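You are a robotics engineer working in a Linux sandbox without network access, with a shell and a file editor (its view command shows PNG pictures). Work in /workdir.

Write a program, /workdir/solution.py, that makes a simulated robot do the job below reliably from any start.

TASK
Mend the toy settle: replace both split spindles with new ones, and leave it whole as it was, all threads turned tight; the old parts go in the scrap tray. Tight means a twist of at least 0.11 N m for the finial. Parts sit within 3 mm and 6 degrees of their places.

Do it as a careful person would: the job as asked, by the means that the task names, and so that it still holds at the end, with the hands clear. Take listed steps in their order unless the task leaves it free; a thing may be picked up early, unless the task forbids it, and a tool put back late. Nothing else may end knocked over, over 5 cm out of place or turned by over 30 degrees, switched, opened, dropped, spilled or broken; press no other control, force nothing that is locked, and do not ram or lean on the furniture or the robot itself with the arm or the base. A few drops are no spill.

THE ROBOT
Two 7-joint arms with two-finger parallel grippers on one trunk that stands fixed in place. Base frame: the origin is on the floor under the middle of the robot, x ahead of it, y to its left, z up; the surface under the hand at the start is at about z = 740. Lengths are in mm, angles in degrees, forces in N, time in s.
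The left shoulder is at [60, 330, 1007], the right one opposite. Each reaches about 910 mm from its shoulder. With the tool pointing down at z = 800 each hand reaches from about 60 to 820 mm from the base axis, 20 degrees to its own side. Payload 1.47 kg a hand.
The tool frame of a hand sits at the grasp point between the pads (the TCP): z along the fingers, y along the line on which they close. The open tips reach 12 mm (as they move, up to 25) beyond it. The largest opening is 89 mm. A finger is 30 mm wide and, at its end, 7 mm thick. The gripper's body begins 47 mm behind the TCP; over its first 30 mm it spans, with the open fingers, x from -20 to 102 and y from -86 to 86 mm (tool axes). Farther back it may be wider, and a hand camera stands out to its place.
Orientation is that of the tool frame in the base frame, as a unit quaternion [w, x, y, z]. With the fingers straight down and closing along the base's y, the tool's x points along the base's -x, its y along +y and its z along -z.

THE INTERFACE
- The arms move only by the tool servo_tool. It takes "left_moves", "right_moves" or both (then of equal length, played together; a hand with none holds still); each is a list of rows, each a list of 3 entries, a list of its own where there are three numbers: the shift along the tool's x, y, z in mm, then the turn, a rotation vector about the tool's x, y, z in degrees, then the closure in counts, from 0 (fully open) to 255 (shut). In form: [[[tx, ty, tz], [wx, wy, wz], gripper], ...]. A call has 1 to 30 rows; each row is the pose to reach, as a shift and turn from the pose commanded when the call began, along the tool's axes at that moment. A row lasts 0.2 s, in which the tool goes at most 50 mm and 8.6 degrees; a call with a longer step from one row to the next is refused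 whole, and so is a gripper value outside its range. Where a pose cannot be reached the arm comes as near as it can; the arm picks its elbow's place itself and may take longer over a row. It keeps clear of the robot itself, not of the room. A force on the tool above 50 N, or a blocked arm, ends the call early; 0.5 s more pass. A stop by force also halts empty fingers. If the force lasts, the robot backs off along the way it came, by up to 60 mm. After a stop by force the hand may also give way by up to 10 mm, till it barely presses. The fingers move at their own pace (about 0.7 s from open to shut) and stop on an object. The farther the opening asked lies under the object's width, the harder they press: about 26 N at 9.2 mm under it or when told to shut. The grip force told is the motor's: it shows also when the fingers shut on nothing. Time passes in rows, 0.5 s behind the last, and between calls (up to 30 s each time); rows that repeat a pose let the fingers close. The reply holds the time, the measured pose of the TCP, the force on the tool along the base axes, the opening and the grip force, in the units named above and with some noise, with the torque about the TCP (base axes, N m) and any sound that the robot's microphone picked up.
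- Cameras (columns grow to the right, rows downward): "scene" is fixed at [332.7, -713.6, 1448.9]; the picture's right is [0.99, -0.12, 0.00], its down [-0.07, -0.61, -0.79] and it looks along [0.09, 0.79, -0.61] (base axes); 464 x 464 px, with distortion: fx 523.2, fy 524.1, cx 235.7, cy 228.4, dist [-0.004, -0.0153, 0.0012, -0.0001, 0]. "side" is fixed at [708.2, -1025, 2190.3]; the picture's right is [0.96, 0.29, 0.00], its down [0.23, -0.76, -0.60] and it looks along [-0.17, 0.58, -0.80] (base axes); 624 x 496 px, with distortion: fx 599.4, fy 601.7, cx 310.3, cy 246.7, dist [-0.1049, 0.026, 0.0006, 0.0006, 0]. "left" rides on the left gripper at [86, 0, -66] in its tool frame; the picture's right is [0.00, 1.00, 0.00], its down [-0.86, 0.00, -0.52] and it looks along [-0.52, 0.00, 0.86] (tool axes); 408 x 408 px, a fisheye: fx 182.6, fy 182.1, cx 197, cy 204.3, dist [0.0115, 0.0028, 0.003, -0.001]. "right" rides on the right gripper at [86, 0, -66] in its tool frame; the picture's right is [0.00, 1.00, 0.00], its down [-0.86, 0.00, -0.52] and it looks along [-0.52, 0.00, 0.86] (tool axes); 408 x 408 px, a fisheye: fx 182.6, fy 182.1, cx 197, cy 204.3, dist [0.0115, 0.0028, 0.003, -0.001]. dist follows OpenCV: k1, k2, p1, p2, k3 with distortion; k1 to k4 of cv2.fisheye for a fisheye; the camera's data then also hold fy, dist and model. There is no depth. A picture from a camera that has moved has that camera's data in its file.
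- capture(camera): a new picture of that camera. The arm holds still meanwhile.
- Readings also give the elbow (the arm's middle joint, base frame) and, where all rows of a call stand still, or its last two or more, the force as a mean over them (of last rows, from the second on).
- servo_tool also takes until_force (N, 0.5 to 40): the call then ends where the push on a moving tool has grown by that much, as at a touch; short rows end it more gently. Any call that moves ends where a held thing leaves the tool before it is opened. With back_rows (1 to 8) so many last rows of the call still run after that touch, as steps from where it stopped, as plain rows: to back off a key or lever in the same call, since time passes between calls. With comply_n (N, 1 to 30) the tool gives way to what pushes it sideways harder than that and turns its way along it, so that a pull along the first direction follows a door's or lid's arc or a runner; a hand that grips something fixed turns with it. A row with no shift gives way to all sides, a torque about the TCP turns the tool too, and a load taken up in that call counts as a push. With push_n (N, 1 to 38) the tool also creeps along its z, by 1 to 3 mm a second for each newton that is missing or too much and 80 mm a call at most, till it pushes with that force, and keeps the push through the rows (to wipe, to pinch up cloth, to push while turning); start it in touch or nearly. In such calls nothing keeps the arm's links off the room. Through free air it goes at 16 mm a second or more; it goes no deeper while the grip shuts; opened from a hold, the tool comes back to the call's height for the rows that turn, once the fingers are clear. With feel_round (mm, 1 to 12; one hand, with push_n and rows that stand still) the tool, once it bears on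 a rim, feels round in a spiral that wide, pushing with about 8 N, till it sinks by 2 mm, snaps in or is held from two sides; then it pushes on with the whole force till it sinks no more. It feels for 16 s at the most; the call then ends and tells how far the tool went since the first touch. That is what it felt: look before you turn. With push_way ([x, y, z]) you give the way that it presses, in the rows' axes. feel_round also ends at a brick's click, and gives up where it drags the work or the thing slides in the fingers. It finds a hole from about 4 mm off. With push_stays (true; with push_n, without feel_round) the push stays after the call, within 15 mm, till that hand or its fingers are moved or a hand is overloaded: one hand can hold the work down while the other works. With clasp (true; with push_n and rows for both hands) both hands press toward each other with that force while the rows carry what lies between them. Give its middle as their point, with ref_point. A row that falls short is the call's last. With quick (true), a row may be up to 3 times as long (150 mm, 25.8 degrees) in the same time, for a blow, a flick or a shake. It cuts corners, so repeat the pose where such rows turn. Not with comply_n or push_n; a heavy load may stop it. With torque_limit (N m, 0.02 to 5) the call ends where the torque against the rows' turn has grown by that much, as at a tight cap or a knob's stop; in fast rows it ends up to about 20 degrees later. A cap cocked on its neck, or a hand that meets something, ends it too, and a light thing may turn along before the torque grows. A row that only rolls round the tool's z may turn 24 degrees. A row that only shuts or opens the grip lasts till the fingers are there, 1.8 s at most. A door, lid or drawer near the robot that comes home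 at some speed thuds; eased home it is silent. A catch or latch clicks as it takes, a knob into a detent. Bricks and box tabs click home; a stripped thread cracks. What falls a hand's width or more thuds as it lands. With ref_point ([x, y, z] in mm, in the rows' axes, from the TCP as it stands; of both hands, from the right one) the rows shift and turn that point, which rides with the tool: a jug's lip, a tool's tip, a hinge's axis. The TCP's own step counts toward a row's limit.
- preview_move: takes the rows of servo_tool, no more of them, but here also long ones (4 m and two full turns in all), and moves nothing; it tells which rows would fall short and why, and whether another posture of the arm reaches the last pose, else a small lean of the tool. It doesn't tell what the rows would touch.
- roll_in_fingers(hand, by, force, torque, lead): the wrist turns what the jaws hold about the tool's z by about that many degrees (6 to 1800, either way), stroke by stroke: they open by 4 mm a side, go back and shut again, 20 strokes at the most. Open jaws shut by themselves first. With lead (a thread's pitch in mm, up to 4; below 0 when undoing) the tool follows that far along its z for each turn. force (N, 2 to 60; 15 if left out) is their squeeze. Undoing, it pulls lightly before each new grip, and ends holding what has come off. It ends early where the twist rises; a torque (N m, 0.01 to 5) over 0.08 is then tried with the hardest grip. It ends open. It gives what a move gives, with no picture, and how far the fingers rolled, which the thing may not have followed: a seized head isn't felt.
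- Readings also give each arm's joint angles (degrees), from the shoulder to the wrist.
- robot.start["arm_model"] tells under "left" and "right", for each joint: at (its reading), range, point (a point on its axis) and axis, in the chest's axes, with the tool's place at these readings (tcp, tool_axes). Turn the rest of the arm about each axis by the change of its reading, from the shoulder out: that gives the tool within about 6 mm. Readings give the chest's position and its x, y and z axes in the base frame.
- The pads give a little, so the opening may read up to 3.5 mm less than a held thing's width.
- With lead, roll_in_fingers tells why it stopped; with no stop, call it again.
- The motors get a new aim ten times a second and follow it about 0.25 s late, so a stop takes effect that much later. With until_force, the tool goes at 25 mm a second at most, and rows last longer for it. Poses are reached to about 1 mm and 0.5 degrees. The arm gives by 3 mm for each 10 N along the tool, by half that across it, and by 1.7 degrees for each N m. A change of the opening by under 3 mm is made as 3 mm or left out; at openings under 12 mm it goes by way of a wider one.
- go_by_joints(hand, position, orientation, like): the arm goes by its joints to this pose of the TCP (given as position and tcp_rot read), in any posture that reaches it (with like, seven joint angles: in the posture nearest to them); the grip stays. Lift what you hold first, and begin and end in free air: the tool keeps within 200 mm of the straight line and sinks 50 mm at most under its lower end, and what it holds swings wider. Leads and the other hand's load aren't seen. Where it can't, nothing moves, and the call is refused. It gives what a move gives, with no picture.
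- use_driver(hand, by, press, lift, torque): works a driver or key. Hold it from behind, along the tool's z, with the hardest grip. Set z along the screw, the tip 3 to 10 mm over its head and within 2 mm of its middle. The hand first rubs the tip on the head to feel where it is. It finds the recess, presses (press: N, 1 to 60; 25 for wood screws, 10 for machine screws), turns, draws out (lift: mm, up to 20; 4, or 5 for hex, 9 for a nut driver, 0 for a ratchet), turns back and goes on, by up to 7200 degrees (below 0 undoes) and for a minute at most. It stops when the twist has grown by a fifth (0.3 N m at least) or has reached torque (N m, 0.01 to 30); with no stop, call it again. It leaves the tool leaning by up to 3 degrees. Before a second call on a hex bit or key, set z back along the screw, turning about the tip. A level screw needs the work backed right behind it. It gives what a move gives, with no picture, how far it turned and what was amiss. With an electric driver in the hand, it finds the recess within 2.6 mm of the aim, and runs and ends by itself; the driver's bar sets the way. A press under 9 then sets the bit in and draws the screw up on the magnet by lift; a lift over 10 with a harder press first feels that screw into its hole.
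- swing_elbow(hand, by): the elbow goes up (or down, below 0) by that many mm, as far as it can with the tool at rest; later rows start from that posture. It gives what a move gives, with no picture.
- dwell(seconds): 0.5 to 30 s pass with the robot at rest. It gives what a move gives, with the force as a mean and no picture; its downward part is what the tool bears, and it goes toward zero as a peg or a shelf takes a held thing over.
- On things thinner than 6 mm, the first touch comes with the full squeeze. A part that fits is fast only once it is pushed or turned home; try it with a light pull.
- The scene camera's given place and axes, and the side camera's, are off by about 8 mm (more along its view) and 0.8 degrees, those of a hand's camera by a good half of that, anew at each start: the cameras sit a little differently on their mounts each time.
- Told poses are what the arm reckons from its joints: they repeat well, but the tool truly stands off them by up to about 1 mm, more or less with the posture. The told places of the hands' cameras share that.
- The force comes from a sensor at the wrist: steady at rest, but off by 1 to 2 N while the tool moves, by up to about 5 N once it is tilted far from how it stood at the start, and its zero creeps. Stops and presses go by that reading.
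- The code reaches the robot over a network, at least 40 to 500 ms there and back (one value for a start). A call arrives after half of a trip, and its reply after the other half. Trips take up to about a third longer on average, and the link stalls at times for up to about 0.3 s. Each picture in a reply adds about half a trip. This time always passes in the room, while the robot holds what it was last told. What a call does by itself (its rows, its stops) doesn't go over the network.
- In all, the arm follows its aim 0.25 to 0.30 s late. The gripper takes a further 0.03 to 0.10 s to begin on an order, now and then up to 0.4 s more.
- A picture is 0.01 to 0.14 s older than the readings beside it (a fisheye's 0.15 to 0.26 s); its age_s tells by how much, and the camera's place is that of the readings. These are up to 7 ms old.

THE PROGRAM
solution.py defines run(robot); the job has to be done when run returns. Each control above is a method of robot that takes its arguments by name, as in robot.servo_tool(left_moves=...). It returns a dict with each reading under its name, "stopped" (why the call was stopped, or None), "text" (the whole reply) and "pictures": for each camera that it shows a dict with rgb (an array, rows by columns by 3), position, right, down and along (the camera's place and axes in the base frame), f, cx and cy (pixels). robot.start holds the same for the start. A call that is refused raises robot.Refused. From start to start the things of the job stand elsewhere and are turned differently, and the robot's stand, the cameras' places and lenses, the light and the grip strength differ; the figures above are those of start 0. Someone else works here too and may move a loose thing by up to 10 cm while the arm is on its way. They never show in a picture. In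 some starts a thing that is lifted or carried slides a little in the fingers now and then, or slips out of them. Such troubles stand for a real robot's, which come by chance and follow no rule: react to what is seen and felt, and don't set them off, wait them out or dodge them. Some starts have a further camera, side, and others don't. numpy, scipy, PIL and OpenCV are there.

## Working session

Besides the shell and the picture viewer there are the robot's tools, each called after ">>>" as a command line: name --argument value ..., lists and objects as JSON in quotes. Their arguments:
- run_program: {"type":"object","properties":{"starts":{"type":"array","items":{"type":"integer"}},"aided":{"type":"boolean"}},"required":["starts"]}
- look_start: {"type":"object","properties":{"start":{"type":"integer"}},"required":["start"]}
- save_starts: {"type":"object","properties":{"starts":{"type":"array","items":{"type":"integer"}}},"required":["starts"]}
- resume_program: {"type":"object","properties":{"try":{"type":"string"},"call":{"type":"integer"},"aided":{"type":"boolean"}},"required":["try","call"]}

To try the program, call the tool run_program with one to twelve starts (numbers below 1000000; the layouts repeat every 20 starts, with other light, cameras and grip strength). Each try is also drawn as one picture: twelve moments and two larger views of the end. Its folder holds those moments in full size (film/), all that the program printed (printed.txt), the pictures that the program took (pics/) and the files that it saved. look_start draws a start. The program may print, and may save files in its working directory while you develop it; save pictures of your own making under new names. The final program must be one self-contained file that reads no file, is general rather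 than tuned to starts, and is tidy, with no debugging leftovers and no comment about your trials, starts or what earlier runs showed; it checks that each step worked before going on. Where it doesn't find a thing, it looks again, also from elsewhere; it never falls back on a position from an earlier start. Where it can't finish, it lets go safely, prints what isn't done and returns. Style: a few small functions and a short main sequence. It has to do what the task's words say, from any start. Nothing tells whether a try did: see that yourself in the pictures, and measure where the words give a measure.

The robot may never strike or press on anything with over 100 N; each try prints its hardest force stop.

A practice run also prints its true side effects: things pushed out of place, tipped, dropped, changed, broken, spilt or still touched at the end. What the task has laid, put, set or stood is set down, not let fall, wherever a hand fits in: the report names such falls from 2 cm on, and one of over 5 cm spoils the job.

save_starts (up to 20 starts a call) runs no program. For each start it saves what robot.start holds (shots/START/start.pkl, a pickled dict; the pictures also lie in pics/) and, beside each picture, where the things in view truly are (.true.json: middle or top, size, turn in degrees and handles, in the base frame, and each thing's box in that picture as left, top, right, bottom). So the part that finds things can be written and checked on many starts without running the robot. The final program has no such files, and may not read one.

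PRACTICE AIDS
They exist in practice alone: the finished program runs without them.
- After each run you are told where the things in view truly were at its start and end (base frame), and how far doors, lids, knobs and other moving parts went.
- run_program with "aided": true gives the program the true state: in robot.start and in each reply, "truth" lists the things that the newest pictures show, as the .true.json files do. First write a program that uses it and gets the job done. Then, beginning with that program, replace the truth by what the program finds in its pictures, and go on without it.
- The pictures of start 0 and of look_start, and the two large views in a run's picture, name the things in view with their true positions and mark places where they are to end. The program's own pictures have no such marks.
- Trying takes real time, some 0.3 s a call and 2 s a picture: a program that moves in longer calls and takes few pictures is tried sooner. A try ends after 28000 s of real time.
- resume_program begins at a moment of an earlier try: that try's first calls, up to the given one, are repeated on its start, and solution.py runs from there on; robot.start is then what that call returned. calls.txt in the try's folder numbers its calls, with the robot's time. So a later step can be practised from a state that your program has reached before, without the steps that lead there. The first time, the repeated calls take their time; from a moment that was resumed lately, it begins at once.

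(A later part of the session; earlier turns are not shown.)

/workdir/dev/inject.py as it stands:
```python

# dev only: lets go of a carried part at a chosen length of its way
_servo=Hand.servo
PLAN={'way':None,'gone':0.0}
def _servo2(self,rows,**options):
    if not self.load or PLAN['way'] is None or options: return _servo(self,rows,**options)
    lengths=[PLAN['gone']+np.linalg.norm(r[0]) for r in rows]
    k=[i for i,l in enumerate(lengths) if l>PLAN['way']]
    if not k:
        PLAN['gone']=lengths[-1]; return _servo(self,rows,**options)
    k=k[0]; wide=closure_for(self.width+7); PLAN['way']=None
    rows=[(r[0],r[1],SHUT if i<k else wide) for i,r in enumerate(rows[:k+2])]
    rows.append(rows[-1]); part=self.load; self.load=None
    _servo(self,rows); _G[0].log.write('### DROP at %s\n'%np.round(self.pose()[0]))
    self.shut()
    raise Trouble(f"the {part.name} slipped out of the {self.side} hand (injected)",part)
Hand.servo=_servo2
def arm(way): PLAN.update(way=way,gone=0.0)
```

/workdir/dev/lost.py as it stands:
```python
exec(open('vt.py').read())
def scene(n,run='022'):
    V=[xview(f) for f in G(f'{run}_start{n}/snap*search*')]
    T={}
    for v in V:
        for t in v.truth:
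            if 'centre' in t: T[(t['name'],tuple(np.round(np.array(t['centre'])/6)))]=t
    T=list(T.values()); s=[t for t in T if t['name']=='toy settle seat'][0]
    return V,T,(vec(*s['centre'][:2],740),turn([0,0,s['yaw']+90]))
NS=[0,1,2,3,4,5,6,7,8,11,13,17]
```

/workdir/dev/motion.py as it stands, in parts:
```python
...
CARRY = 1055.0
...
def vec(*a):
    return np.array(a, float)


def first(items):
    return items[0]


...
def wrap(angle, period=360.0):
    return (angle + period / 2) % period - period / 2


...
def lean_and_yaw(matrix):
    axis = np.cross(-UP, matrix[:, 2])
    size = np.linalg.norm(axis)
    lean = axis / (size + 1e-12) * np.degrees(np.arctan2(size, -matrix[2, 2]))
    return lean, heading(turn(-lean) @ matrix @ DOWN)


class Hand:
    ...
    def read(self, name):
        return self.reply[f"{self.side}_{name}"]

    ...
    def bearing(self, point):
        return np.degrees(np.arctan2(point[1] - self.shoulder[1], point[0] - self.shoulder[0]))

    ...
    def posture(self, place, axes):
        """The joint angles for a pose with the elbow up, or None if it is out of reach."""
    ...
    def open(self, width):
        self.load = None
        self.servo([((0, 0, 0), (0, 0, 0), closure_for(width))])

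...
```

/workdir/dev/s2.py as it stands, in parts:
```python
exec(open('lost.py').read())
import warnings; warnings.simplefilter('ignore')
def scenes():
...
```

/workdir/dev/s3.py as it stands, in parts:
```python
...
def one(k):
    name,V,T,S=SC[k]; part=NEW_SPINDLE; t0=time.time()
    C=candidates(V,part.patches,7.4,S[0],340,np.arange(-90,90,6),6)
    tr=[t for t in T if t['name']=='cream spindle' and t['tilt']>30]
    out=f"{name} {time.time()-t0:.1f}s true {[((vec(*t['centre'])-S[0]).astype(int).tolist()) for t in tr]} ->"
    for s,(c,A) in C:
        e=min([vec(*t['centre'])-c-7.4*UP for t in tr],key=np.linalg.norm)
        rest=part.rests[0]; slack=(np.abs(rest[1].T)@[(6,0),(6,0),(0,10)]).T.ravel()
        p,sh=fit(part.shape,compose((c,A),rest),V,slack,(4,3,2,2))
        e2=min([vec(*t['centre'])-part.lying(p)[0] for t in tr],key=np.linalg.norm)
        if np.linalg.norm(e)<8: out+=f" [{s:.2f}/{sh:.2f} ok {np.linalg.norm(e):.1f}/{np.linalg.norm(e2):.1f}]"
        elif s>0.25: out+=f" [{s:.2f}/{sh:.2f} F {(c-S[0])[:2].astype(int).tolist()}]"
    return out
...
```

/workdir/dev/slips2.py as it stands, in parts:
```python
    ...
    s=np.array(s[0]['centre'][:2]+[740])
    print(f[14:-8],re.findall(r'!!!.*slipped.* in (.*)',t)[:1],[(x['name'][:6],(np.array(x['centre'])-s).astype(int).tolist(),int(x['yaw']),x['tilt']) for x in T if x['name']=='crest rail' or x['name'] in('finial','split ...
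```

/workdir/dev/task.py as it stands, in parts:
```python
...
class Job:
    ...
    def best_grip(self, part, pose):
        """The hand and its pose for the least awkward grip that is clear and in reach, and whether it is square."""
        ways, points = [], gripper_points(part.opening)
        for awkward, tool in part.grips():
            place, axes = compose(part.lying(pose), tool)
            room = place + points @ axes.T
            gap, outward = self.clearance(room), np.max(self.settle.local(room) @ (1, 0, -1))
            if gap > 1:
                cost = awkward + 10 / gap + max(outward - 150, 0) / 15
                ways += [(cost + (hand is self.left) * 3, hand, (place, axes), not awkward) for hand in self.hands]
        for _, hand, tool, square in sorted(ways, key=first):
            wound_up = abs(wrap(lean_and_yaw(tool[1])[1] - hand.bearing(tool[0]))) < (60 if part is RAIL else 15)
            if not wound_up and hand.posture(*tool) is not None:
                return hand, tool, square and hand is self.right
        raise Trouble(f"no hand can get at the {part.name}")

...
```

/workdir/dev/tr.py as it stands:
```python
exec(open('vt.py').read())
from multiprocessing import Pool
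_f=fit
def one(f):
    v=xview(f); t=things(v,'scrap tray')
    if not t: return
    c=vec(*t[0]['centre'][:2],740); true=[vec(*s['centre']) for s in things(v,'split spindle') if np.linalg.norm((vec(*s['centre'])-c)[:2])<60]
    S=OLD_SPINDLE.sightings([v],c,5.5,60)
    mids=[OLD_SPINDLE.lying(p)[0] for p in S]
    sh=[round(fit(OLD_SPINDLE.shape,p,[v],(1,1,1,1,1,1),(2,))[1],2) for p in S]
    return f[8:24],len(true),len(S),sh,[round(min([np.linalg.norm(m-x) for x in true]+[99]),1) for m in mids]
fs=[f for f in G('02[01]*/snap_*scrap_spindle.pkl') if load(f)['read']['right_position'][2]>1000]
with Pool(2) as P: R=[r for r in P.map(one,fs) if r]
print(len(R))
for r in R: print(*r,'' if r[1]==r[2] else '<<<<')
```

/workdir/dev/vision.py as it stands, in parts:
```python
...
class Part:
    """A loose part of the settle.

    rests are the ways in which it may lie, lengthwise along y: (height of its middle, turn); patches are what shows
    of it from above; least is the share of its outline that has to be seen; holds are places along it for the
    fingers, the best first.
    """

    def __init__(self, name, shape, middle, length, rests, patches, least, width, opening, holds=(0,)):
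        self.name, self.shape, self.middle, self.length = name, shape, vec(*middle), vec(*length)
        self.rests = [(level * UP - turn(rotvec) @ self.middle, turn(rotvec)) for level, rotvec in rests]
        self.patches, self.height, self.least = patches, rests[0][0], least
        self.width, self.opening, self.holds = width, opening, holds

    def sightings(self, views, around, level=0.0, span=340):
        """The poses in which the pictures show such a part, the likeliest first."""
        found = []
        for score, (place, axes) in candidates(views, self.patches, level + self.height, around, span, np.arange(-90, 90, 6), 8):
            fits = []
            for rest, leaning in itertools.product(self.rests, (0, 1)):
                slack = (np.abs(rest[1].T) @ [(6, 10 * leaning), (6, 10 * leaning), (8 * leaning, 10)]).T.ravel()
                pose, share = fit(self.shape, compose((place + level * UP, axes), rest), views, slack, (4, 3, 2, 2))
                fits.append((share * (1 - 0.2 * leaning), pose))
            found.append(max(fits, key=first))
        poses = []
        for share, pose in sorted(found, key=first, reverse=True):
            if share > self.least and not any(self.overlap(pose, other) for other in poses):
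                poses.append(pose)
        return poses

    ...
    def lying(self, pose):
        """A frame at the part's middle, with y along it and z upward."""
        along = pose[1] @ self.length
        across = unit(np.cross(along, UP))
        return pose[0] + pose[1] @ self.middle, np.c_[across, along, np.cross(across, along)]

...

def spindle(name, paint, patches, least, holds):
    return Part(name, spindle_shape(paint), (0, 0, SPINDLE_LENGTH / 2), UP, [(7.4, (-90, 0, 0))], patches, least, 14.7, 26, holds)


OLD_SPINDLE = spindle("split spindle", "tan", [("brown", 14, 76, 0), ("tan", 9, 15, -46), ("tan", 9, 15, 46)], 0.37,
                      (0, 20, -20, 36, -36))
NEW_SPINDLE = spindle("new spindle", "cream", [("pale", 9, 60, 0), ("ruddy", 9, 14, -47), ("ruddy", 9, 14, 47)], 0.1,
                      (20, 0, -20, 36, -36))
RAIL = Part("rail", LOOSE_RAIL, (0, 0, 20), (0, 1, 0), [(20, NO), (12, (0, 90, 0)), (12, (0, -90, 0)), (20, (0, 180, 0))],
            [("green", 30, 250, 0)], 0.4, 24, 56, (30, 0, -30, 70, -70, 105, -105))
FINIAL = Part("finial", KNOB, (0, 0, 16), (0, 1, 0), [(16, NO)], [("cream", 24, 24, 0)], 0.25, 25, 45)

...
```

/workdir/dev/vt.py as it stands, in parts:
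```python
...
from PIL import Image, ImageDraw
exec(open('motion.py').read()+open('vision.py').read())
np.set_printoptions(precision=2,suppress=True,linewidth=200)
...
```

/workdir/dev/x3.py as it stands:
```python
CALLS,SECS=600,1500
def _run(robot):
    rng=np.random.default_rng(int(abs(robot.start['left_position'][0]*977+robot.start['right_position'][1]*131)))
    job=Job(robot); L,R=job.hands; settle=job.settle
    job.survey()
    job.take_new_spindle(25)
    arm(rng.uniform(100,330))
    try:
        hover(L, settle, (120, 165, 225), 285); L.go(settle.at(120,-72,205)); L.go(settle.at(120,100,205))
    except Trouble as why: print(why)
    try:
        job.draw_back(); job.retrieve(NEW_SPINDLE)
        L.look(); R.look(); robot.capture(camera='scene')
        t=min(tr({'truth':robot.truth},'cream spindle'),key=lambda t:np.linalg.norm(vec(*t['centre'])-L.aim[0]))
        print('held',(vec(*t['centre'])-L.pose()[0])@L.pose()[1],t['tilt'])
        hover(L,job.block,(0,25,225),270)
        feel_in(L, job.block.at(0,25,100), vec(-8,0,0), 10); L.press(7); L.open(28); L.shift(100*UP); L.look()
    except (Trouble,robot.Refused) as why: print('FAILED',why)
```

```bash
cd /workdir/dev; export OMP_NUM_THREADS=1; python3 - <<'E'
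v=open('vision.py').read()
v=v.replace("fits.append((share * (1 - 0.2 * leaning), pose))","fits.append((score + share * (1 - 0.2 * leaning), pose))")
v=v.replace('''        for share, pose in sorted(found, key=first, reverse=True):
            if share > self.least and''','''        for merit, pose in sorted(found, key=first, reverse=True):
            if merit > self.least and''')
v=v.replace("least is the share of its outline that has to be seen;","least is what their score and the share of its outline that is seen have to add up to;")
open('vision.py','w').write(v)
E
cat > m8.py <<'E'
src=open('s2.py').read().replace("exec(open('lost.py').read())","")
exec(open('lost.py').read()); exec(open('vision.py').read().replace("poses.append(pose)","poses.append(pose); MER.append(merit)")); exec(src)
import sys
from multiprocessing import Pool
SC=list(scenes()); MER=[]
def one(a):
    kind,k=a; sname,V,T,S=SC[k]; MER.clear()
    part,name={'n':(NEW_SPINDLE,'cream spindle'),'o':(OLD_SPINDLE,'split spindle'),'r':(RAIL,'crest rail'),'f':(FINIAL,'finial')}[kind]
    part.least=0.5
    C=part.sightings(V,S[0],88,100) if kind=='f' else part.sightings(V,S[0])
    tr=[t for t in T if t['name']==name and (t['tilt']>30 or kind in'rf')]
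    out=f"{kind} {sname} {len(tr)} ->"
    for pose,m in list(zip(C,MER))[:4]:
        c=part.lying(pose)[0]
        e=min([vec(*t['centre'])-c for t in tr],key=np.linalg.norm) if tr else vec(99,99,99)
        out+=f" [{m:.2f} ok {np.linalg.norm(e):.1f}]" if np.linalg.norm(e)<8 else f" [{m:.2f} F {(c-S[0]).astype(int).tolist()}]"
    return out
with Pool(2) as P:
    for o in P.map(one,[(k,n) for k in sys.argv[1] for n in range(len(SC)) if k in 'no' or n<12]): print(o)
E
python3 m8.py orf
```

```text
o 22_0 2 -> [1.45 ok 0.6] [0.81 ok 7.5] [0.79 F [149, 311, 7]] [0.63 F [132, 354, 7]]
o 22_1 2 -> [1.31 ok 0.7] [0.82 ok 6.1] [0.75 F [156, 312, 7]] [0.58 F [134, 347, 7]]
o 22_2 2 -> [1.66 ok 0.9] [1.28 ok 0.9] [0.68 F [159, 315, 7]] [0.63 F [58, -181, 7]]
o 22_3 2 -> [1.69 ok 1.1] [1.40 ok 0.8] [0.76 F [198, 359, 7]] [0.66 F [131, 348, 7]]
o 22_4 2 -> [1.40 ok 0.8] [1.14 ok 1.0] [0.69 F [157, 313, 7]] [0.54 F [77, -237, 24]]
o 22_5 2 -> [1.70 ok 1.2] [1.27 ok 0.9] [0.61 F [131, 357, 7]] [0.57 F [123, 239, 7]]
o 22_6 2 -> [1.40 ok 6.0] [1.38 ok 1.5] [0.86 F [154, 313, 7]] [0.82 F [198, 358, 7]]
o 22_7 2 -> [1.36 ok 0.7] [0.79 F [89, -49, 31]] [0.76 F [152, 314, 7]] [0.74 F [198, 361, 7]]
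o 22_8 2 -> [1.35 ok 0.6] [0.83 ok 1.5] [0.68 F [155, 314, 7]] [0.65 F [135, 357, 7]]
o 22_11 1 -> [0.86 F [151, 314, 7]] [0.70 F [104, 189, 22]] [0.70 F [196, 359, 7]] [0.64 F [115, 303, 11]]
o 22_13 2 -> [1.16 ok 0.7] [1.08 ok 0.5] [0.84 F [144, 213, 23]] [0.66 F [158, 315, 7]]
o 22_17 2 -> [1.54 ok 2.4] [1.49 ok 1.7] [0.78 F [134, 357, 7]] [0.77 F [101, 229, 21]]
o 23_0_0 0 -> [0.74 F [103, 228, 23]] [0.73 F [151, 313, 7]] [0.72 F [201, 357, 7]] [0.61 F [133, 355, 7]]
o 23_0_9 0 -> [0.77 F [200, 357, 7]] [0.72 F [103, 225, 22]] [0.70 F [153, 314, 7]] [0.62 F [174, 351, -12]]
o 23_1_0 0 -> [0.79 F [202, 358, 7]] [0.73 F [128, 212, 19]] [0.61 F [170, 339, 7]] [0.59 F [-65, -369, 7]]
o 23_5_0 0 -> [0.81 F [138, 208, 19]] [0.72 F [198, 358, 7]] [0.53 F [172, 335, 7]] [0.52 F [-70, -360, 7]]
o 23_8_0 0 -> [0.74 F [202, 358, 7]] [0.71 F [104, 236, 7]] [0.64 F [136, 357, 7]] [0.59 F [179, 359, -14]]
r 22_0 1 -> [1.62 ok 1.1] [0.90 F [-187, 66, 13]] [0.79 F [35, 20, 19]] [0.77 F [-22, -9, 20]]
r 22_1 1 -> [1.54 ok 0.8] [0.77 F [34, 18, 19]] [0.77 F [-22, -9, 20]]
r 22_2 1 -> [1.62 ok 0.6] [0.78 F [37, 21, 25]] [0.75 F [-25, -5, 24]]
r 22_3 1 -> [0.82 F [302, -52, 41]] [0.79 F [33, 16, 19]] [0.77 F [323, -78, 20]] [0.75 F [-23, -9, 20]]
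r 22_4 1 -> [1.50 ok 0.5] [0.85 F [-105, -119, 15]] [0.80 F [-21, 2, 20]] [0.79 F [34, 21, 20]]
r 22_5 1 -> [1.56 ok 1.0] [0.79 F [-23, 3, 20]] [0.79 F [33, 18, 20]]
r 22_6 1 -> [1.47 ok 2.0] [0.82 F [277, -89, 39]] [0.76 F [31, 21, 20]] [0.73 F [-25, -7, 19]]
r 22_7 1 -> [1.69 ok 1.0] [0.81 F [285, -111, 39]] [0.77 F [-21, 5, 20]]
r 22_8 1 -> [0.82 F [244, 12, 40]] [0.81 F [33, 22, 19]] [0.77 F [-23, -8, 29]] [0.71 F [-72, -5, 11]]
r 22_11 1 -> [0.79 F [35, 14, 20]] [0.78 F [220, 13, 34]] [0.74 F [-21, -11, 20]] [0.72 F [-73, 25, 11]]
r 22_13 1 -> [0.82 F [34, 21, 19]] [0.80 F [231, 4, 43]] [0.73 F [-28, 20, 33]] [0.72 F [-73, 19, 12]]
r 22_17 1 -> [0.82 F [301, -9, 39]] [0.79 F [-24, -4, 19]] [0.77 F [30, 22, 20]] [0.74 F [321, -33, 20]]
f 22_0 2 -> [1.60 ok 0.4] [1.31 ok 1.9] [0.92 F [70, -75, 94]] [0.87 F [-65, 20, 104]]
f 22_1 2 -> [1.57 ok 0.7] [0.87 F [64, 116, 104]] [0.86 F [-78, 5, 104]] [0.83 F [7, -126, 104]]
f 22_2 2 -> [1.55 ok 0.6] [0.90 F [-65, -111, 102]] [0.84 F [-65, -47, 104]] [0.84 F [-116, -15, 101]]
f 22_3 2 -> [0.94 F [64, 118, 104]] [0.91 F [43, 73, 104]] [0.88 F [-64, -26, 104]] [0.86 F [32, -7, 104]]
f 22_4 2 -> [1.59 ok 0.4] [1.47 ok 0.3] [0.89 F [65, 118, 103]] [0.84 F [-80, 18, 112]]
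f 22_5 2 -> [1.58 ok 1.0] [1.58 ok 0.3] [0.88 F [45, 79, 103]] [0.87 F [-67, 14, 96]]
f 22_6 2 -> [1.48 ok 1.6] [1.48 ok 1.1] [0.93 F [-61, -89, 105]] [0.87 F [61, 119, 104]]
f 22_7 2 -> [1.54 ok 0.8] [1.51 ok 1.0] [0.92 F [66, -89, 103]] [0.90 F [-66, -57, 103]]
f 22_8 2 -> [1.49 ok 0.5] [0.83 F [41, 74, 119]] [0.79 F [20, 119, 104]] [0.77 F [63, 119, 104]]
f 22_11 2 -> [1.36 ok 0.2] [1.07 ok 0.7] [0.88 F [55, -119, 113]] [0.85 F [111, 110, 103]]
f 22_13 2 -> [1.42 ok 0.6] [1.29 ok 0.6] [0.89 F [18, 118, 110]] [0.89 F [69, 116, 104]]
f 22_17 2 -> [1.50 ok 0.1] [1.47 ok 0.7] [0.85 F [19, 121, 105]] [0.81 F [43, -37, 103]]
```

```bash
cd /workdir/dev; export OMP_NUM_THREADS=1; python3 - <<'E'
v=open('vision.py').read()
v=v.replace("rests, patches, least, width,","rests, patches, width,").replace("self.patches, self.height, self.least = patches, rests[0][0], least\n        self.width, self.opening, self.holds = width, opening, holds","self.patches, self.height, self.width, self.opening, self.holds = patches, rests[0][0], width, opening, holds")
v=v.replace("merit > self.least","merit > 0.95").replace("patches, least, holds","patches, holds").replace("patches, least, 14.7","patches, 14.7").replace("46)], 0.37,","46)],").replace("47)], 0.1,","47)],").replace("0)], 0.4, 24","0)], 24").replace("0)], 0.25, 25","0)], 25")
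import re
v=re.sub(r"of it from above; least is.*?first\.","of it from above; holds are places along it for the fingers, the best first.",v,flags=re.S,count=1)
open('vision.py','w').write(v)
t=open('task.py').read()
t=t.replace('''        for _, hand, tool, square in sorted(ways, key=first):
            wound_up = abs(wrap(lean_and_yaw(tool[1])[1] - hand.bearing(tool[0]))) < (60 if part is RAIL else 15)
            if not wound_up and hand.posture(*tool) is not None:
                return hand, tool, square and hand is self.right
''','''        for _, hand, (place, axes), square in sorted(ways, key=first):
            wound_up = abs(wrap(lean_and_yaw(axes)[1] - hand.bearing(place))) < (60 if part is RAIL else 15)
            if not wound_up and all(hand.posture(vec(*place[:2], z), axes) is not None for z in (place[2], CARRY + 20)):
                return hand, (place, axes), square and hand is self.right
''')
open('task.py','w').write(t)
E
sed -i 's/part.least=0.5/pass/' m8.py; sed -n '/^class Part/,$p' vision.py | head -20; sed -i 's/sh=\[round.*/sh=MER[:]; MER.clear()/; 1a exec(open("vision.py").read().replace("poses.append(pose)","poses.append(pose); MER.append(round(float(merit),2))")); MER=[]' tr.py; python3 tr.py | awk '{print $2,$3,$4,$5,$NF}' | tr '\n' ';'; cat inject.py x3.py > x.py; sh mk.sh x.py
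```

```text
class Part:
    """A loose part of the settle.

    rests are the ways in which it may lie, lengthwise along y: (height of its middle, turn); patches are what shows
    of it from above; holds are places along it for the fingers, the best first.
    """

    def __init__(self, name, shape, middle, length, rests, patches, width, opening, holds=(0,)):
        self.name, self.shape, self.middle, self.length = name, shape, vec(*middle), vec(*length)
        self.rests = [(level * UP - turn(rotvec) @ self.middle, turn(rotvec)) for level, rotvec in rests]
        self.patches, self.height, self.width, self.opening, self.holds = patches, rests[0][0], width, opening, holds

    def sightings(self, views, around, level=0.0, span=340):
        """The poses in which the pictures show such a part, the likeliest first."""
        found = []
        for score, (place, axes) in candidates(views, self.patches, level + self.height, around, span, np.arange(-90, 90, 6), 8):
            fits = []
            for rest, leaning in itertools.product(self.rests, (0, 1)):
                slack = (np.abs(rest[1].T) @ [(6, 10 * leaning), (6, 10 * leaning), (8 * leaning, 10)]).T.ravel()
                pose, share = fit(self.shape, compose((place + level * UP, axes), rest), views, slack, (4, 3, 2, 2))
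    33;1 1 [1.49] [np.float64(1.7)] [np.float64(1.7)];1 1 [1.83] [np.float64(1.1)] [np.float64(1.1)];2 2 [1.74, 1.65] np.float64(1.1)];1 1 [1.66] [np.float64(1.5)] [np.float64(1.5)];2 2 [1.64, 1.52] np.float64(1.4)];1 1 [1.7] [np.float64(0.8)] [np.float64(0.8)];2 2 [1.81, 1.7] np.float64(1.1)];1 1 [1.71] [np.float64(1.0)] [np.float64(1.0)];2 2 [1.62, 1.49] np.float64(1.2)];1 1 [1.58] [np.float64(0.7)] [np.float64(0.7)];2 2 [1.52, 1.51] np.float64(1.3)];1 1 [1.33] [np.float64(0.4)] [np.float64(0.4)];2 2 [1.56, 1.42] np.float64(0.7)];1 1 [1.6] [np.float64(1.9)] [np.float64(1.9)];2 2 [1.51, 1.37] np.float64(1.7)];1 1 [1.62] [np.float64(0.9)] [np.float64(0.9)];2 2 [1.65, 1.48] np.float64(1.1)];1 1 [1.64] [np.float64(1.3)] [np.float64(1.3)];2 2 [1.7, 1.67] np.float64(1.6)];1 1 [1.79] [np.float64(0.8)] [np.float64(0.8)];2 2 [1.68, 1.47] np.float64(0.7)];1 1 [1.67] [np.float64(0.7)] [np.float64(0.7)];2 2 [1.67, 1.5] np.float64(0.8)];1 1 [1.66] [np.float64(0.3)] [np.float64(0.3)];2 2 [1.71, 1.61] np.float64(0.4)];1 1 [1.54] [np.float64(1.8)] [np.float64(1.8)];2 2 [1.73, 1.3] np.float64(1.5)];1 1 [1.51] [np.float64(0.8)] [np.float64(0.8)];2 2 [1.48, 1.4] np.float64(1.4)];1 1 [1.57] [np.float64(1.8)] [np.float64(1.8)];2 2 [1.68, 1.56] np.float64(1.9)];1 1 [1.72] [np.float64(0.9)] [np.float64(0.9)];2 2 [1.68, 1.53] np.float64(0.5)];
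```

>>> run_program --starts '[0,1,2,3]' --aided true

```text
start 0: the program ran to its end; ended at 252 s after 154 calls; force stops 0; side effects: none; picture: runs/024_start0/film.png
truly, at the start (base frame, mm): toy settle seat middle [410.0, 40.0, 841.0], turned -90.0 degrees; cream spindle middle [446.0, 112.0, 867.0], turned -90.0 degrees; cream spindle middle [490.0, 295.0, 805.0], turned -90.0 degrees; cream spindle middle [446.0, 40.0, 867.0], turned -90.0 degrees; cream spindle middle [446.0, 4.0, 867.0], turned -90.0 degrees; cream spindle middle [490.0, 245.0, 805.0], turned -90.0 degrees; crest rail middle [446.0, 40.0, 928.0], turned -90.0 degrees; finial middle [446.0, 148.0, 950.0], turned -90.0 degrees; finial middle [446.0, -68.0, 950.0], turned -90.0 degrees; split spindle middle [446.0, 76.0, 867.0], turned -90.0 degrees; split spindle middle [446.0, -32.0, 867.0], turned -90.0 degrees; scrap top [517.0, -221.0, 745.0], turned -75.0 degrees; stubby wax brush middle [315.0, -300.0, 783.0], turned -90.0 degrees; spindle block middle [490.0, 270.0, 753.0], turned -90.0 degrees; scrap tray middle [517.0, -221.0, 755.0], turned -75.0 degrees
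truly, at the end (base frame, mm): toy settle seat middle [410.0, 40.0, 841.0], turned -90.0 degrees; cream spindle middle [446.0, 112.0, 867.0], turned -90.0 degrees; cream spindle middle [490.0, 293.0, 805.0], turned -13.0 degrees; cream spindle middle [446.0, 40.0, 867.0], turned -90.0 degrees; cream spindle middle [446.0, 4.0, 867.0], turned -90.0 degrees; cream spindle middle [490.0, 244.0, 805.0], turned -90.0 degrees; crest rail middle [446.0, 40.0, 928.0], turned -90.0 degrees; finial middle [446.0, 148.0, 950.0], turned -90.0 degrees; finial middle [446.0, -68.0, 950.0], turned -90.0 degrees; split spindle middle [446.0, 76.0, 867.0], turned -90.0 degrees; split spindle middle [446.0, -32.0, 867.0], turned -90.0 degrees; scrap top [517.0, -221.0, 745.0], turned -75.0 degrees; spindle block middle [490.0, 269.0, 753.0], turned -90.0 degrees; wooden clothes peg middle [575.0, 358.0, 748.0], turned -88.0 degrees; wooden clothes peg middle [575.0, 405.0, 748.0], turned -93.0 degrees; wooden clothes peg middle [575.0, 452.0, 748.0], turned -87.0 degrees
   (trouble t=81.2 call 66: the new spindle slipped out of the left hand (injected) in go)
the new spindle slipped out of the left hand (injected)
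   seen new spindle [ 109. -145.    7.] yaw -5 slope -0 up -0.00 ('cream spindle', array([0.2, 0. , 0.6]))
   grip right True [  0. -20.  18.] lean [ 0.  0. -0.] yaw 90 call 110
held [-0.7517629  -0.6935556  35.29778794] 180
t 252.0 calls 154 real 212

start 1: the program ran to its end; ended at 334 s after 212 calls; force stops 0; side effects: none; picture: runs/024_start1/film.png
truly, at the start (base frame, mm): toy settle seat middle [410.0, 40.0, 841.0], turned -90.0 degrees; cream spindle middle [446.0, 112.0, 867.0], turned -90.0 degrees; cream spindle middle [511.0, 286.0, 805.0], turned -84.0 degrees; cream spindle middle [446.0, 40.0, 867.0], turned -90.0 degrees; cream spindle middle [446.0, 4.0, 867.0], turned -90.0 degrees; cream spindle middle [516.0, 236.0, 805.0], turned -84.0 degrees; crest rail middle [446.0, 40.0, 928.0], turned -90.0 degrees; finial middle [446.0, 148.0, 950.0], turned -90.0 degrees; finial middle [446.0, -68.0, 950.0], turned -90.0 degrees; split spindle middle [446.0, 76.0, 867.0], turned -90.0 degrees; split spindle middle [446.0, -32.0, 867.0], turned -90.0 degrees; scrap top [517.0, -249.0, 745.0], turned -101.0 degrees; stubby wax brush middle [315.0, -300.0, 783.0], turned -90.0 degrees
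truly, at the end (base frame, mm): toy settle seat middle [410.0, 40.0, 841.0], turned -90.0 degrees; cream spindle middle [446.0, 112.0, 867.0], turned -90.0 degrees; cream spindle middle [511.0, 287.0, 805.0], turned -36.0 degrees; cream spindle middle [446.0, 40.0, 867.0], turned -90.0 degrees; cream spindle middle [446.0, 4.0, 867.0], turned -90.0 degrees; cream spindle middle [516.0, 236.0, 805.0], turned -84.0 degrees; crest rail middle [446.0, 40.0, 928.0], turned -90.0 degrees; finial middle [446.0, 148.0, 950.0], turned -90.0 degrees; finial middle [446.0, -68.0, 950.0], turned -90.0 degrees; split spindle middle [446.0, 76.0, 867.0], turned -90.0 degrees; split spindle middle [446.0, -32.0, 867.0], turned -90.0 degrees; scrap top [517.0, -249.0, 745.0], turned -101.0 degrees; spindle block middle [513.0, 261.0, 753.0], turned -84.0 degrees; wooden clothes peg middle [575.0, 358.0, 748.0], turned -88.0 degrees; wooden clothes peg middle [575.0, 405.0, 748.0], turned -93.0 degrees; wooden clothes peg middle [575.0, 452.0, 748.0], turned -87.0 degrees
   (trouble t=71.9 call 67: the new spindle slipped out of the left hand (injected) in go)
the new spindle slipped out of the left hand (injected)
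   seen new spindle [109.  59.   7.] yaw -8 slope 0 up 0.00 ('cream spindle', array([-1.1,  0.9,  0.6]))
   grip right False [ 6. 26. 25.] lean [20. 12. -0.] yaw -92 call 111
   seen new spindle [-151.  121.    7.] yaw -1 slope -0 up -0.00 ('cream spindle', array([-0.8,  0.4,  0.6]))
   grip right True [  0. -20.  18.] lean [ 0. -0.  0.] yaw 90 call 166
held [ 1.69046646 -0.49287402 35.10212812] 180
t 333.9 calls 212 real 285

start 2: the program ran to its end; ended at 221 s after 147 calls; force stops 0; side effects: ws spindle1 is still touched; picture: runs/024_start2/film.png
truly, at the start (base frame, mm): toy settle seat middle [410.0, 40.0, 841.0], turned -90.0 degrees; cream spindle middle [446.0, 112.0, 867.0], turned -90.0 degrees; cream spindle middle [511.0, 289.0, 805.0], turned -88.0 degrees; cream spindle middle [446.0, 40.0, 867.0], turned -90.0 degrees; cream spindle middle [446.0, 4.0, 867.0], turned -90.0 degrees; cream spindle middle [513.0, 239.0, 805.0], turned -88.0 degrees; crest rail middle [446.0, 40.0, 928.0], turned -90.0 degrees; finial middle [446.0, 148.0, 950.0], turned -90.0 degrees; finial middle [446.0, -68.0, 950.0], turned -90.0 degrees; split spindle middle [446.0, 76.0, 867.0], turned -90.0 degrees; split spindle middle [446.0, -32.0, 867.0], turned -90.0 degrees; scrap top [540.0, -211.0, 745.0], turned -98.0 degrees; stubby wax brush middle [315.0, -300.0, 783.0], turned -90.0 degrees; scrap tray middle [540.0, -211.0, 755.0], turned -98.0 degrees
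truly, at the end (base frame, mm): toy settle seat middle [410.0, 40.0, 841.0], turned -90.0 degrees; cream spindle middle [446.0, 112.0, 867.0], turned -90.0 degrees; cream spindle middle [503.0, 285.0, 821.0], turned -13.0 degrees; cream spindle middle [446.0, 40.0, 867.0], turned -90.0 degrees; cream spindle middle [446.0, 4.0, 867.0], turned -90.0 degrees; cream spindle middle [513.0, 239.0, 805.0], turned -88.0 degrees; crest rail middle [446.0, 40.0, 928.0], turned -90.0 degrees; finial middle [446.0, 148.0, 950.0], turned -90.0 degrees; finial middle [446.0, -68.0, 950.0], turned -90.0 degrees; split spindle middle [446.0, 76.0, 867.0], turned -90.0 degrees; split spindle middle [446.0, -32.0, 867.0], turned -90.0 degrees; scrap top [540.0, -211.0, 745.0], turned -98.0 degrees; spindle block middle [512.0, 264.0, 753.0], turned -88.0 degrees; wooden clothes peg middle [575.0, 358.0, 748.0], turned -88.0 degrees; wooden clothes peg middle [575.0, 405.0, 748.0], turned -93.0 degrees; wooden clothes peg middle [575.0, 452.0, 748.0], turned -87.0 degrees
   (trouble t=71.4 call 67: the new spindle slipped out of the left hand (injected) in go)
the new spindle slipped out of the left hand (injected)
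   seen new spindle [127.  60.   7.] yaw 6 slope 0 up 0.00 ('cream spindle', array([-0.1,  0.3,  0.6]))
   grip right True [  0. -20.  18.] lean [ 0. -0.  0.] yaw 90 call 111
held [ 1.45170671 -0.18741404 34.20259381] 180
   (trouble t=221.0 call 147: the left hand was stopped: stopped in row 23 (left hand): the force on the tool changed by as much as was asked; the commanded pose now lies on the row's line, as far along as the tool got in feel_in.ease)
FAILED the left hand was stopped: stopped in row 23 (left hand): the force on the tool changed by as much as was asked; the commanded pose now lies on the row's line, as far along as the tool got
t 221.0 calls 147 real 193

start 3: the program ran to its end; ended at 361 s after 214 calls; force stops 0; side effects: none; picture: runs/024_start3/film.png
truly, at the start (base frame, mm): toy settle seat middle [410.0, 40.0, 841.0], turned -90.0 degrees; cream spindle middle [446.0, 112.0, 867.0], turned -90.0 degrees; cream spindle middle [523.0, 281.0, 805.0], turned -84.0 degrees; cream spindle middle [446.0, 40.0, 867.0], turned -90.0 degrees; cream spindle middle [446.0, 4.0, 867.0], turned -90.0 degrees; cream spindle middle [528.0, 232.0, 805.0], turned -84.0 degrees; crest rail middle [446.0, 40.0, 928.0], turned -90.0 degrees; finial middle [446.0, 148.0, 950.0], turned -90.0 degrees; finial middle [446.0, -68.0, 950.0], turned -90.0 degrees; split spindle middle [446.0, 76.0, 867.0], turned -90.0 degrees; split spindle middle [446.0, -32.0, 867.0], turned -90.0 degrees; scrap top [575.0, -246.0, 745.0], turned -70.0 degrees; stubby wax brush middle [315.0, -300.0, 783.0], turned -90.0 degrees; spindle block middle [525.0, 256.0, 753.0], turned -84.0 degrees
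truly, at the end (base frame, mm): toy settle seat middle [410.0, 40.0, 841.0], turned -90.0 degrees; cream spindle middle [446.0, 112.0, 867.0], turned -90.0 degrees; cream spindle middle [523.0, 281.0, 805.0], turned 171.0 degrees; cream spindle middle [446.0, 40.0, 867.0], turned -90.0 degrees; cream spindle middle [446.0, 4.0, 867.0], turned -90.0 degrees; cream spindle middle [528.0, 231.0, 805.0], turned -84.0 degrees; crest rail middle [446.0, 40.0, 928.0], turned -90.0 degrees; finial middle [446.0, 148.0, 950.0], turned -90.0 degrees; finial middle [446.0, -68.0, 950.0], turned -90.0 degrees; split spindle middle [446.0, 76.0, 867.0], turned -90.0 degrees; split spindle middle [446.0, -32.0, 867.0], turned -90.0 degrees; scrap top [575.0, -246.0, 745.0], turned -70.0 degrees; spindle block middle [525.0, 256.0, 753.0], turned -84.0 degrees; wooden clothes peg middle [575.0, 358.0, 748.0], turned -88.0 degrees; wooden clothes peg middle [575.0, 405.0, 748.0], turned -93.0 degrees; wooden clothes peg middle [575.0, 452.0, 748.0], turned -87.0 degrees
   (trouble t=81.5 call 68: the new spindle slipped out of the left hand (injected) in go)
the new spindle slipped out of the left hand (injected)
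   seen new spindle [115.  -3.   7.] yaw 4 slope 0 up 0.00 ('cream spindle', array([-0.1, -1.1,  0.6]))
   grip right False [  5. -20.  22.] lean [-0. 12.  0.] yaw 90 call 111
   seen new spindle [-148.  120.    7.] yaw 0 slope 0 up 0.00 ('cream spindle', array([-0.1, -0.6, -0.4]))
   grip right True [ 0. 20. 18.] lean [-0. -0.  0.] yaw -90 call 167
held [-0.91595211 -0.46169992 34.40287582] 180
t 360.9 calls 214 real 296
```

```bash
cd /workdir/dev; ls; wc -l motion.py vision.py task.py debug.py wrap.py inject.py x3.py; cat mk.sh; cat motion.py
```

```text
bench.py
cam.py
debug.py
e1.py
e2.py
e3.py
e4.py
e5.py
e6.py
e7.py
e8.py
e9.py
elb.py
g1.py
held.py
ho.py
inject.py
kin.py
lg.py
lib0.py
lib1.py
lost.py
m1.py
m2.py
m3.py
m4.py
m5.py
m6.py
m7.py
m8.py
mk.sh
mont.py
motion.py
motion_v2.py
motion_v3.py
motion_v4pre.py
mv.py
p1.py
s1.py
s2.py
s3.py
slips.py
slips2.py
st.py
st1.py
state.py
t1.py
t10.py
t11.py
t12.py
t13.py
t14.py
t15.py
t16.py
t2.py
t20.py
t21.py
t22.py
t23.py
t3.py
t4.py
t5.py
t6.py
t7.py
t8.py
t9.py
task.py
task_v1.py
task_v2.py
task_v3.py
tq.py
tr.py
vision.py
vision_v2.py
vision_v3.py
vision_v4pre.py
vt.py
wrap.py
x.py
x1.py
x2.py
x3.py
  266 motion.py
  366 vision.py
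  606 task.py
   54 debug.py
   37 wrap.py
   18 inject.py
   18 x3.py
 1365 total
#!/bin/sh
cd /workdir/dev; cat motion.py vision.py task.py debug.py wrap.py $1 > ../solution.py; python3 -c "import ast;ast.parse(open('../solution.py').read())"
import itertools

import cv2
import numpy as np
from scipy.ndimage import gaussian_filter1d
from scipy.optimize import least_squares
from scipy.spatial.transform import Rotation

DOWN = np.diag([-1.0, 1.0, -1.0])
UP = np.array([0.0, 0.0, 1.0])
NO = (0, 0, 0)
SHUT = 255
CARRY = 1055.0


class Trouble(Exception):
    """A step did not work out; astray is the part that has to be looked for, if any."""

    def __init__(self, message, astray=None):
        super().__init__(message)
        self.astray = astray


def vec(*a):
    return np.array(a, float)


def first(items):
    return items[0]


def unit(a):
    return a / (np.linalg.norm(a, axis=-1, keepdims=True) + 1e-12)


def turn(rotvec):
    """Rotation matrix of a rotation vector in degrees."""
    return Rotation.from_rotvec(np.radians(rotvec)).as_matrix()


def turn_of(matrix):
    return np.degrees(Rotation.from_matrix(matrix).as_rotvec())


def heading(matrix):
    return np.degrees(np.arctan2(matrix[1, 0], matrix[0, 0]))


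def wrap(angle, period=360.0):
    return (angle + period / 2) % period - period / 2


def compose(outer, inner):
    """Poses are (place, axes)."""
    return outer[0] + outer[1] @ inner[0], outer[1] @ inner[1]


def inverse(pose):
    return -pose[1].T @ pose[0], pose[1].T


def told_frame(picture):
    axes = np.array([picture["right"], picture["down"], picture["along"]], float).T
    return vec(*picture["position"]), Rotation.from_matrix(axes).as_matrix()


def attitude(yaw, pitch=0.0):
    """Fingers down; at yaw 0 the camera is on the robot's side; pitch leans the fingers away from it."""
    return turn([0, 0, yaw]) @ turn([0, -pitch, 0]) @ DOWN


def lean_and_yaw(matrix):
    axis = np.cross(-UP, matrix[:, 2])
    size = np.linalg.norm(axis)
    lean = axis / (size + 1e-12) * np.degrees(np.arctan2(size, -matrix[2, 2]))
    return lean, heading(turn(-lean) @ matrix @ DOWN)


class Hand:
    """One arm: its readings, its commanded pose and its moves in the base frame."""

    def __init__(self, robot, side):
        self.robot, self.side = robot, side
        self.sign = 1 if side == "left" else -1
        self.model, self.chest = robot.start["arm_model"][side], vec(*robot.start["chest position"])
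        self.shoulder = self.chest + self.model["point"][0]
        self.reply = robot.start
        self.aim = self.pose()
        self.closure, self.load, self.width, self.held = 0, None, 0.0, None
        self.mount = np.zeros(6)
        self.camera = compose(inverse(self.aim), told_frame(robot.start["pictures"][side]))

    def read(self, name):
        return self.reply[f"{self.side}_{name}"]

    def pose(self):
        w, x, y, z = self.read("tcp_rot")
        return vec(*self.read("position")), Rotation.from_quat([x, y, z, w]).as_matrix()

    def yaw(self):
        """The tool's yaw, counted through the wrist's whole range."""
        j = self.read("joint angles")
        rough = j[6] + 180 - j[0] - j[2] * np.cos(np.radians(j[1])) + j[4] * np.cos(np.radians(j[5]))
        return self.sign * rough + wrap(lean_and_yaw(self.aim[1])[1] - self.sign * rough)

    def bearing(self, point):
        return np.degrees(np.arctan2(point[1] - self.shoulder[1], point[0] - self.shoulder[0]))

    def pose_at(self, angles):
        model, pose = self.model, (self.chest, np.eye(3))
        for point, axis, change in zip(model["point"], model["axis"], angles - vec(*model["at"])):
            spin = turn(vec(*axis) * change)
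            pose = compose(pose, (point - spin @ point, spin))
        return compose(pose, (model["tcp"], np.transpose(model["tool_axes"])))

    def posture(self, place, axes):
        """The joint angles for a pose with the elbow up, or None if it is out of reach."""
        def miss(angles):
            now, now_axes = self.pose_at(angles)
            return np.r_[now - place, 5 * turn_of(now_axes.T @ axes), 0.01 * angles[2]]

        shoulder = -self.sign * self.bearing(place)
        wrist = wrap(self.sign * lean_and_yaw(axes)[1] - 180 + shoulder)
        low, high = np.transpose(self.model["range"]) + vec(5, -5)[:, None]
        guess = np.clip((shoulder, 0, 0, 100, 0, 80, wrist), low + 1, high - 1)
        found = least_squares(miss, guess, bounds=(low, high), max_nfev=40)
        return found.x if found.cost < 0.5 else None

    def servo(self, rows, **options):
        """Plays rows of (shift, turn[, closure]); returns why it stopped, or None."""
        rows = [[[float(v) for v in r[0]], [float(v) for v in r[1]], int(r[2] if len(r) > 2 else self.closure)]
                for r in rows]
        self.reply = self.robot.servo_tool(**{f"{self.side}_moves": rows}, **options)
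        self.closure = rows[-1][2]
        place, axes = self.aim
        place, axes = place + axes @ rows[-1][0], axes @ turn(rows[-1][1])
        now, now_axes = self.pose()
        miss = turn_of(axes.T @ now_axes)
        if self.reply["stopped"] or "push_n" in options or np.linalg.norm(now - place) > 3 or np.linalg.norm(miss) > 2:
            self.aim = now, now_axes
        else:
            self.aim = (place + now) / 2, axes @ turn(miss / 2)
        self.check_load()
        return self.reply["stopped"]

    def hold(self, part, pose):
        """Notes that the fingers have this part, which is at this pose now."""
        self.load, self.width, self.held = part, self.read("gripper_width"), compose(inverse(self.pose()), pose)

    def check_load(self):
        if self.load and self.read("gripper_width") < 0.65 * self.width:
            part, self.load = self.load, None
            raise Trouble(f"the {part.name} slipped out of the {self.side} hand", part)

    def roll(self, angle):
        count = min(int(np.ceil(abs(angle) / (12 if self.load else 23.5))), 30)
        return self.servo([((0, 0, 0), (0, 0, angle * i / count)) for i in range(1, count + 1)])

    def rows_to(self, place, axes, step):
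        start, start_axes = self.aim
        shift, change = start_axes.T @ (place - start), turn_of(start_axes.T @ axes)
        count = int(np.ceil(max(np.linalg.norm(shift) / step, np.linalg.norm(change) / 8, 1)))
        shares = np.linspace(0, 1, min(count, 30) + 1)[1:]
        if self.load and step > 10:
            shares = (1 - np.cos(np.linspace(0, np.pi, min(3 * count, 30) + 1)[1:])) / 2
        return [(shift * share, change * share) for share in shares]

    def go(self, place, axes=None, step=45, within=3.0):
        """Goes straight to a pose, rolling the way that the wrist's range allows, and checks the arrival."""
        place = vec(*place)
        axes = self.aim[1] if axes is None else axes
        bearing = self.bearing(place)
        spin = bearing + self.sign * (self.sign * (lean_and_yaw(axes)[1] - bearing) % 360) - self.yaw()
        stopped = None
        if abs(spin) > 25:
            stopped = self.roll(-spin)
            self.raise_elbow()
        for _ in range(4):
            stopped = stopped or self.servo(self.rows_to(place, axes, step))
            if stopped:
                raise Trouble(f"the {self.side} hand was stopped on its way: {stopped}")
            now, now_axes = self.pose()
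            miss, skew = np.linalg.norm(now - place), np.linalg.norm(turn_of(now_axes.T @ axes))
            if miss < within and skew < within * 0.7:
                return
        raise Trouble(f"the {self.side} hand did not reach {np.round(place)}")

    def shift(self, by, **options):
        self.go(self.aim[0] + by, **options)

    def travel(self, place, axes=None):
        """Goes up, across and down; an empty hand crosses high and by its joints, which sets its posture right."""
        place, axes = vec(*place), self.aim[1] if axes is None else axes
        far = np.linalg.norm((place - self.aim[0])[:2]) > 40 or np.linalg.norm(turn_of(axes.T @ self.aim[1])) > 25
        by_joints = far and not self.load
        level = max(CARRY if by_joints else min(self.aim[0][2], CARRY), place[2])
        if level > self.aim[0][2] + 5:
            self.go((*self.aim[0][:2], level), within=20)
        if not (by_joints and self.unfold(vec(*place[:2], level), axes)) and level > place[2] + 5:
            self.go((*place[:2], level), axes, within=20)
        self.go(place, axes)
        self.raise_elbow()

    def unfold(self, place, axes):
        """Goes to a pose by the joints; False if it can't."""
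        like = self.posture(place, axes)
        if like is None:
            return False
        x, y, z, w = Rotation.from_matrix(axes).as_quat().tolist()
        try:
            self.reply = self.robot.go_by_joints(hand=self.side, position=place.tolist(), orientation=[w, x, y, z],
                                                 like=like.tolist())
        except self.robot.Refused:
            return False
        self.aim = self.pose()
        return not self.reply["stopped"]

    def holding(self, place, axes):
        """The tool's pose that puts the held part at this pose."""
        return compose((place, axes), inverse(self.held))

    def raise_elbow(self):
        """Keeps the elbow from straying out to the side, where the room may end."""
        wrist = self.aim[0] - 250 * self.aim[1][:, 2]
        if abs(unit(np.cross(UP, wrist - self.shoulder)) @ (self.read("elbow") - self.shoulder)) > 80:
            self.reply = self.robot.swing_elbow(hand=self.side, by=150)

    def ease(self, place, axes=None):
        """Goes slowly to a pose where nothing should be in the way."""
        axes = self.aim[1] if axes is None else axes
        if self.servo(self.rows_to(place, axes, 5), until_force=5):
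            raise Trouble(f"the {self.side} hand was stopped: {self.reply['stopped']}")
        if np.linalg.norm(self.pose()[0] - place) > 1.3:
            self.go(place, axes)

    def touch(self, by, force=3.0, step=2.0):
        """Moves by this much at most; True if it met something."""
        return bool(self.servo(self.rows_to(self.aim[0] + by, self.aim[1], step), until_force=force))

    def press(self, force):
        self.servo([(NO, NO)] * 4, push_n=force)

    def height(self):
        return self.read("position")[2]

    def rest(self):
        """Stands still for a moment; returns the upward force on the tool."""
        self.reply = self.robot.dwell(seconds=0.5)
        self.check_load()
        return self.read("ft_force")[2]

    def look(self):
        self.rest()
        return View(self, self.robot.capture(camera=self.side)["pictures"][self.side])

    def open(self, width):
        self.load = None
        self.servo([((0, 0, 0), (0, 0, 0), closure_for(width))])

    def shut(self):
        self.servo([((0, 0, 0), (0, 0, 0), SHUT)] * 2)
        return self.read("gripper_width")


def closure_for(width):
    return int(np.clip(round((88.9 - width) / 0.3486), 0, SHUT))
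```

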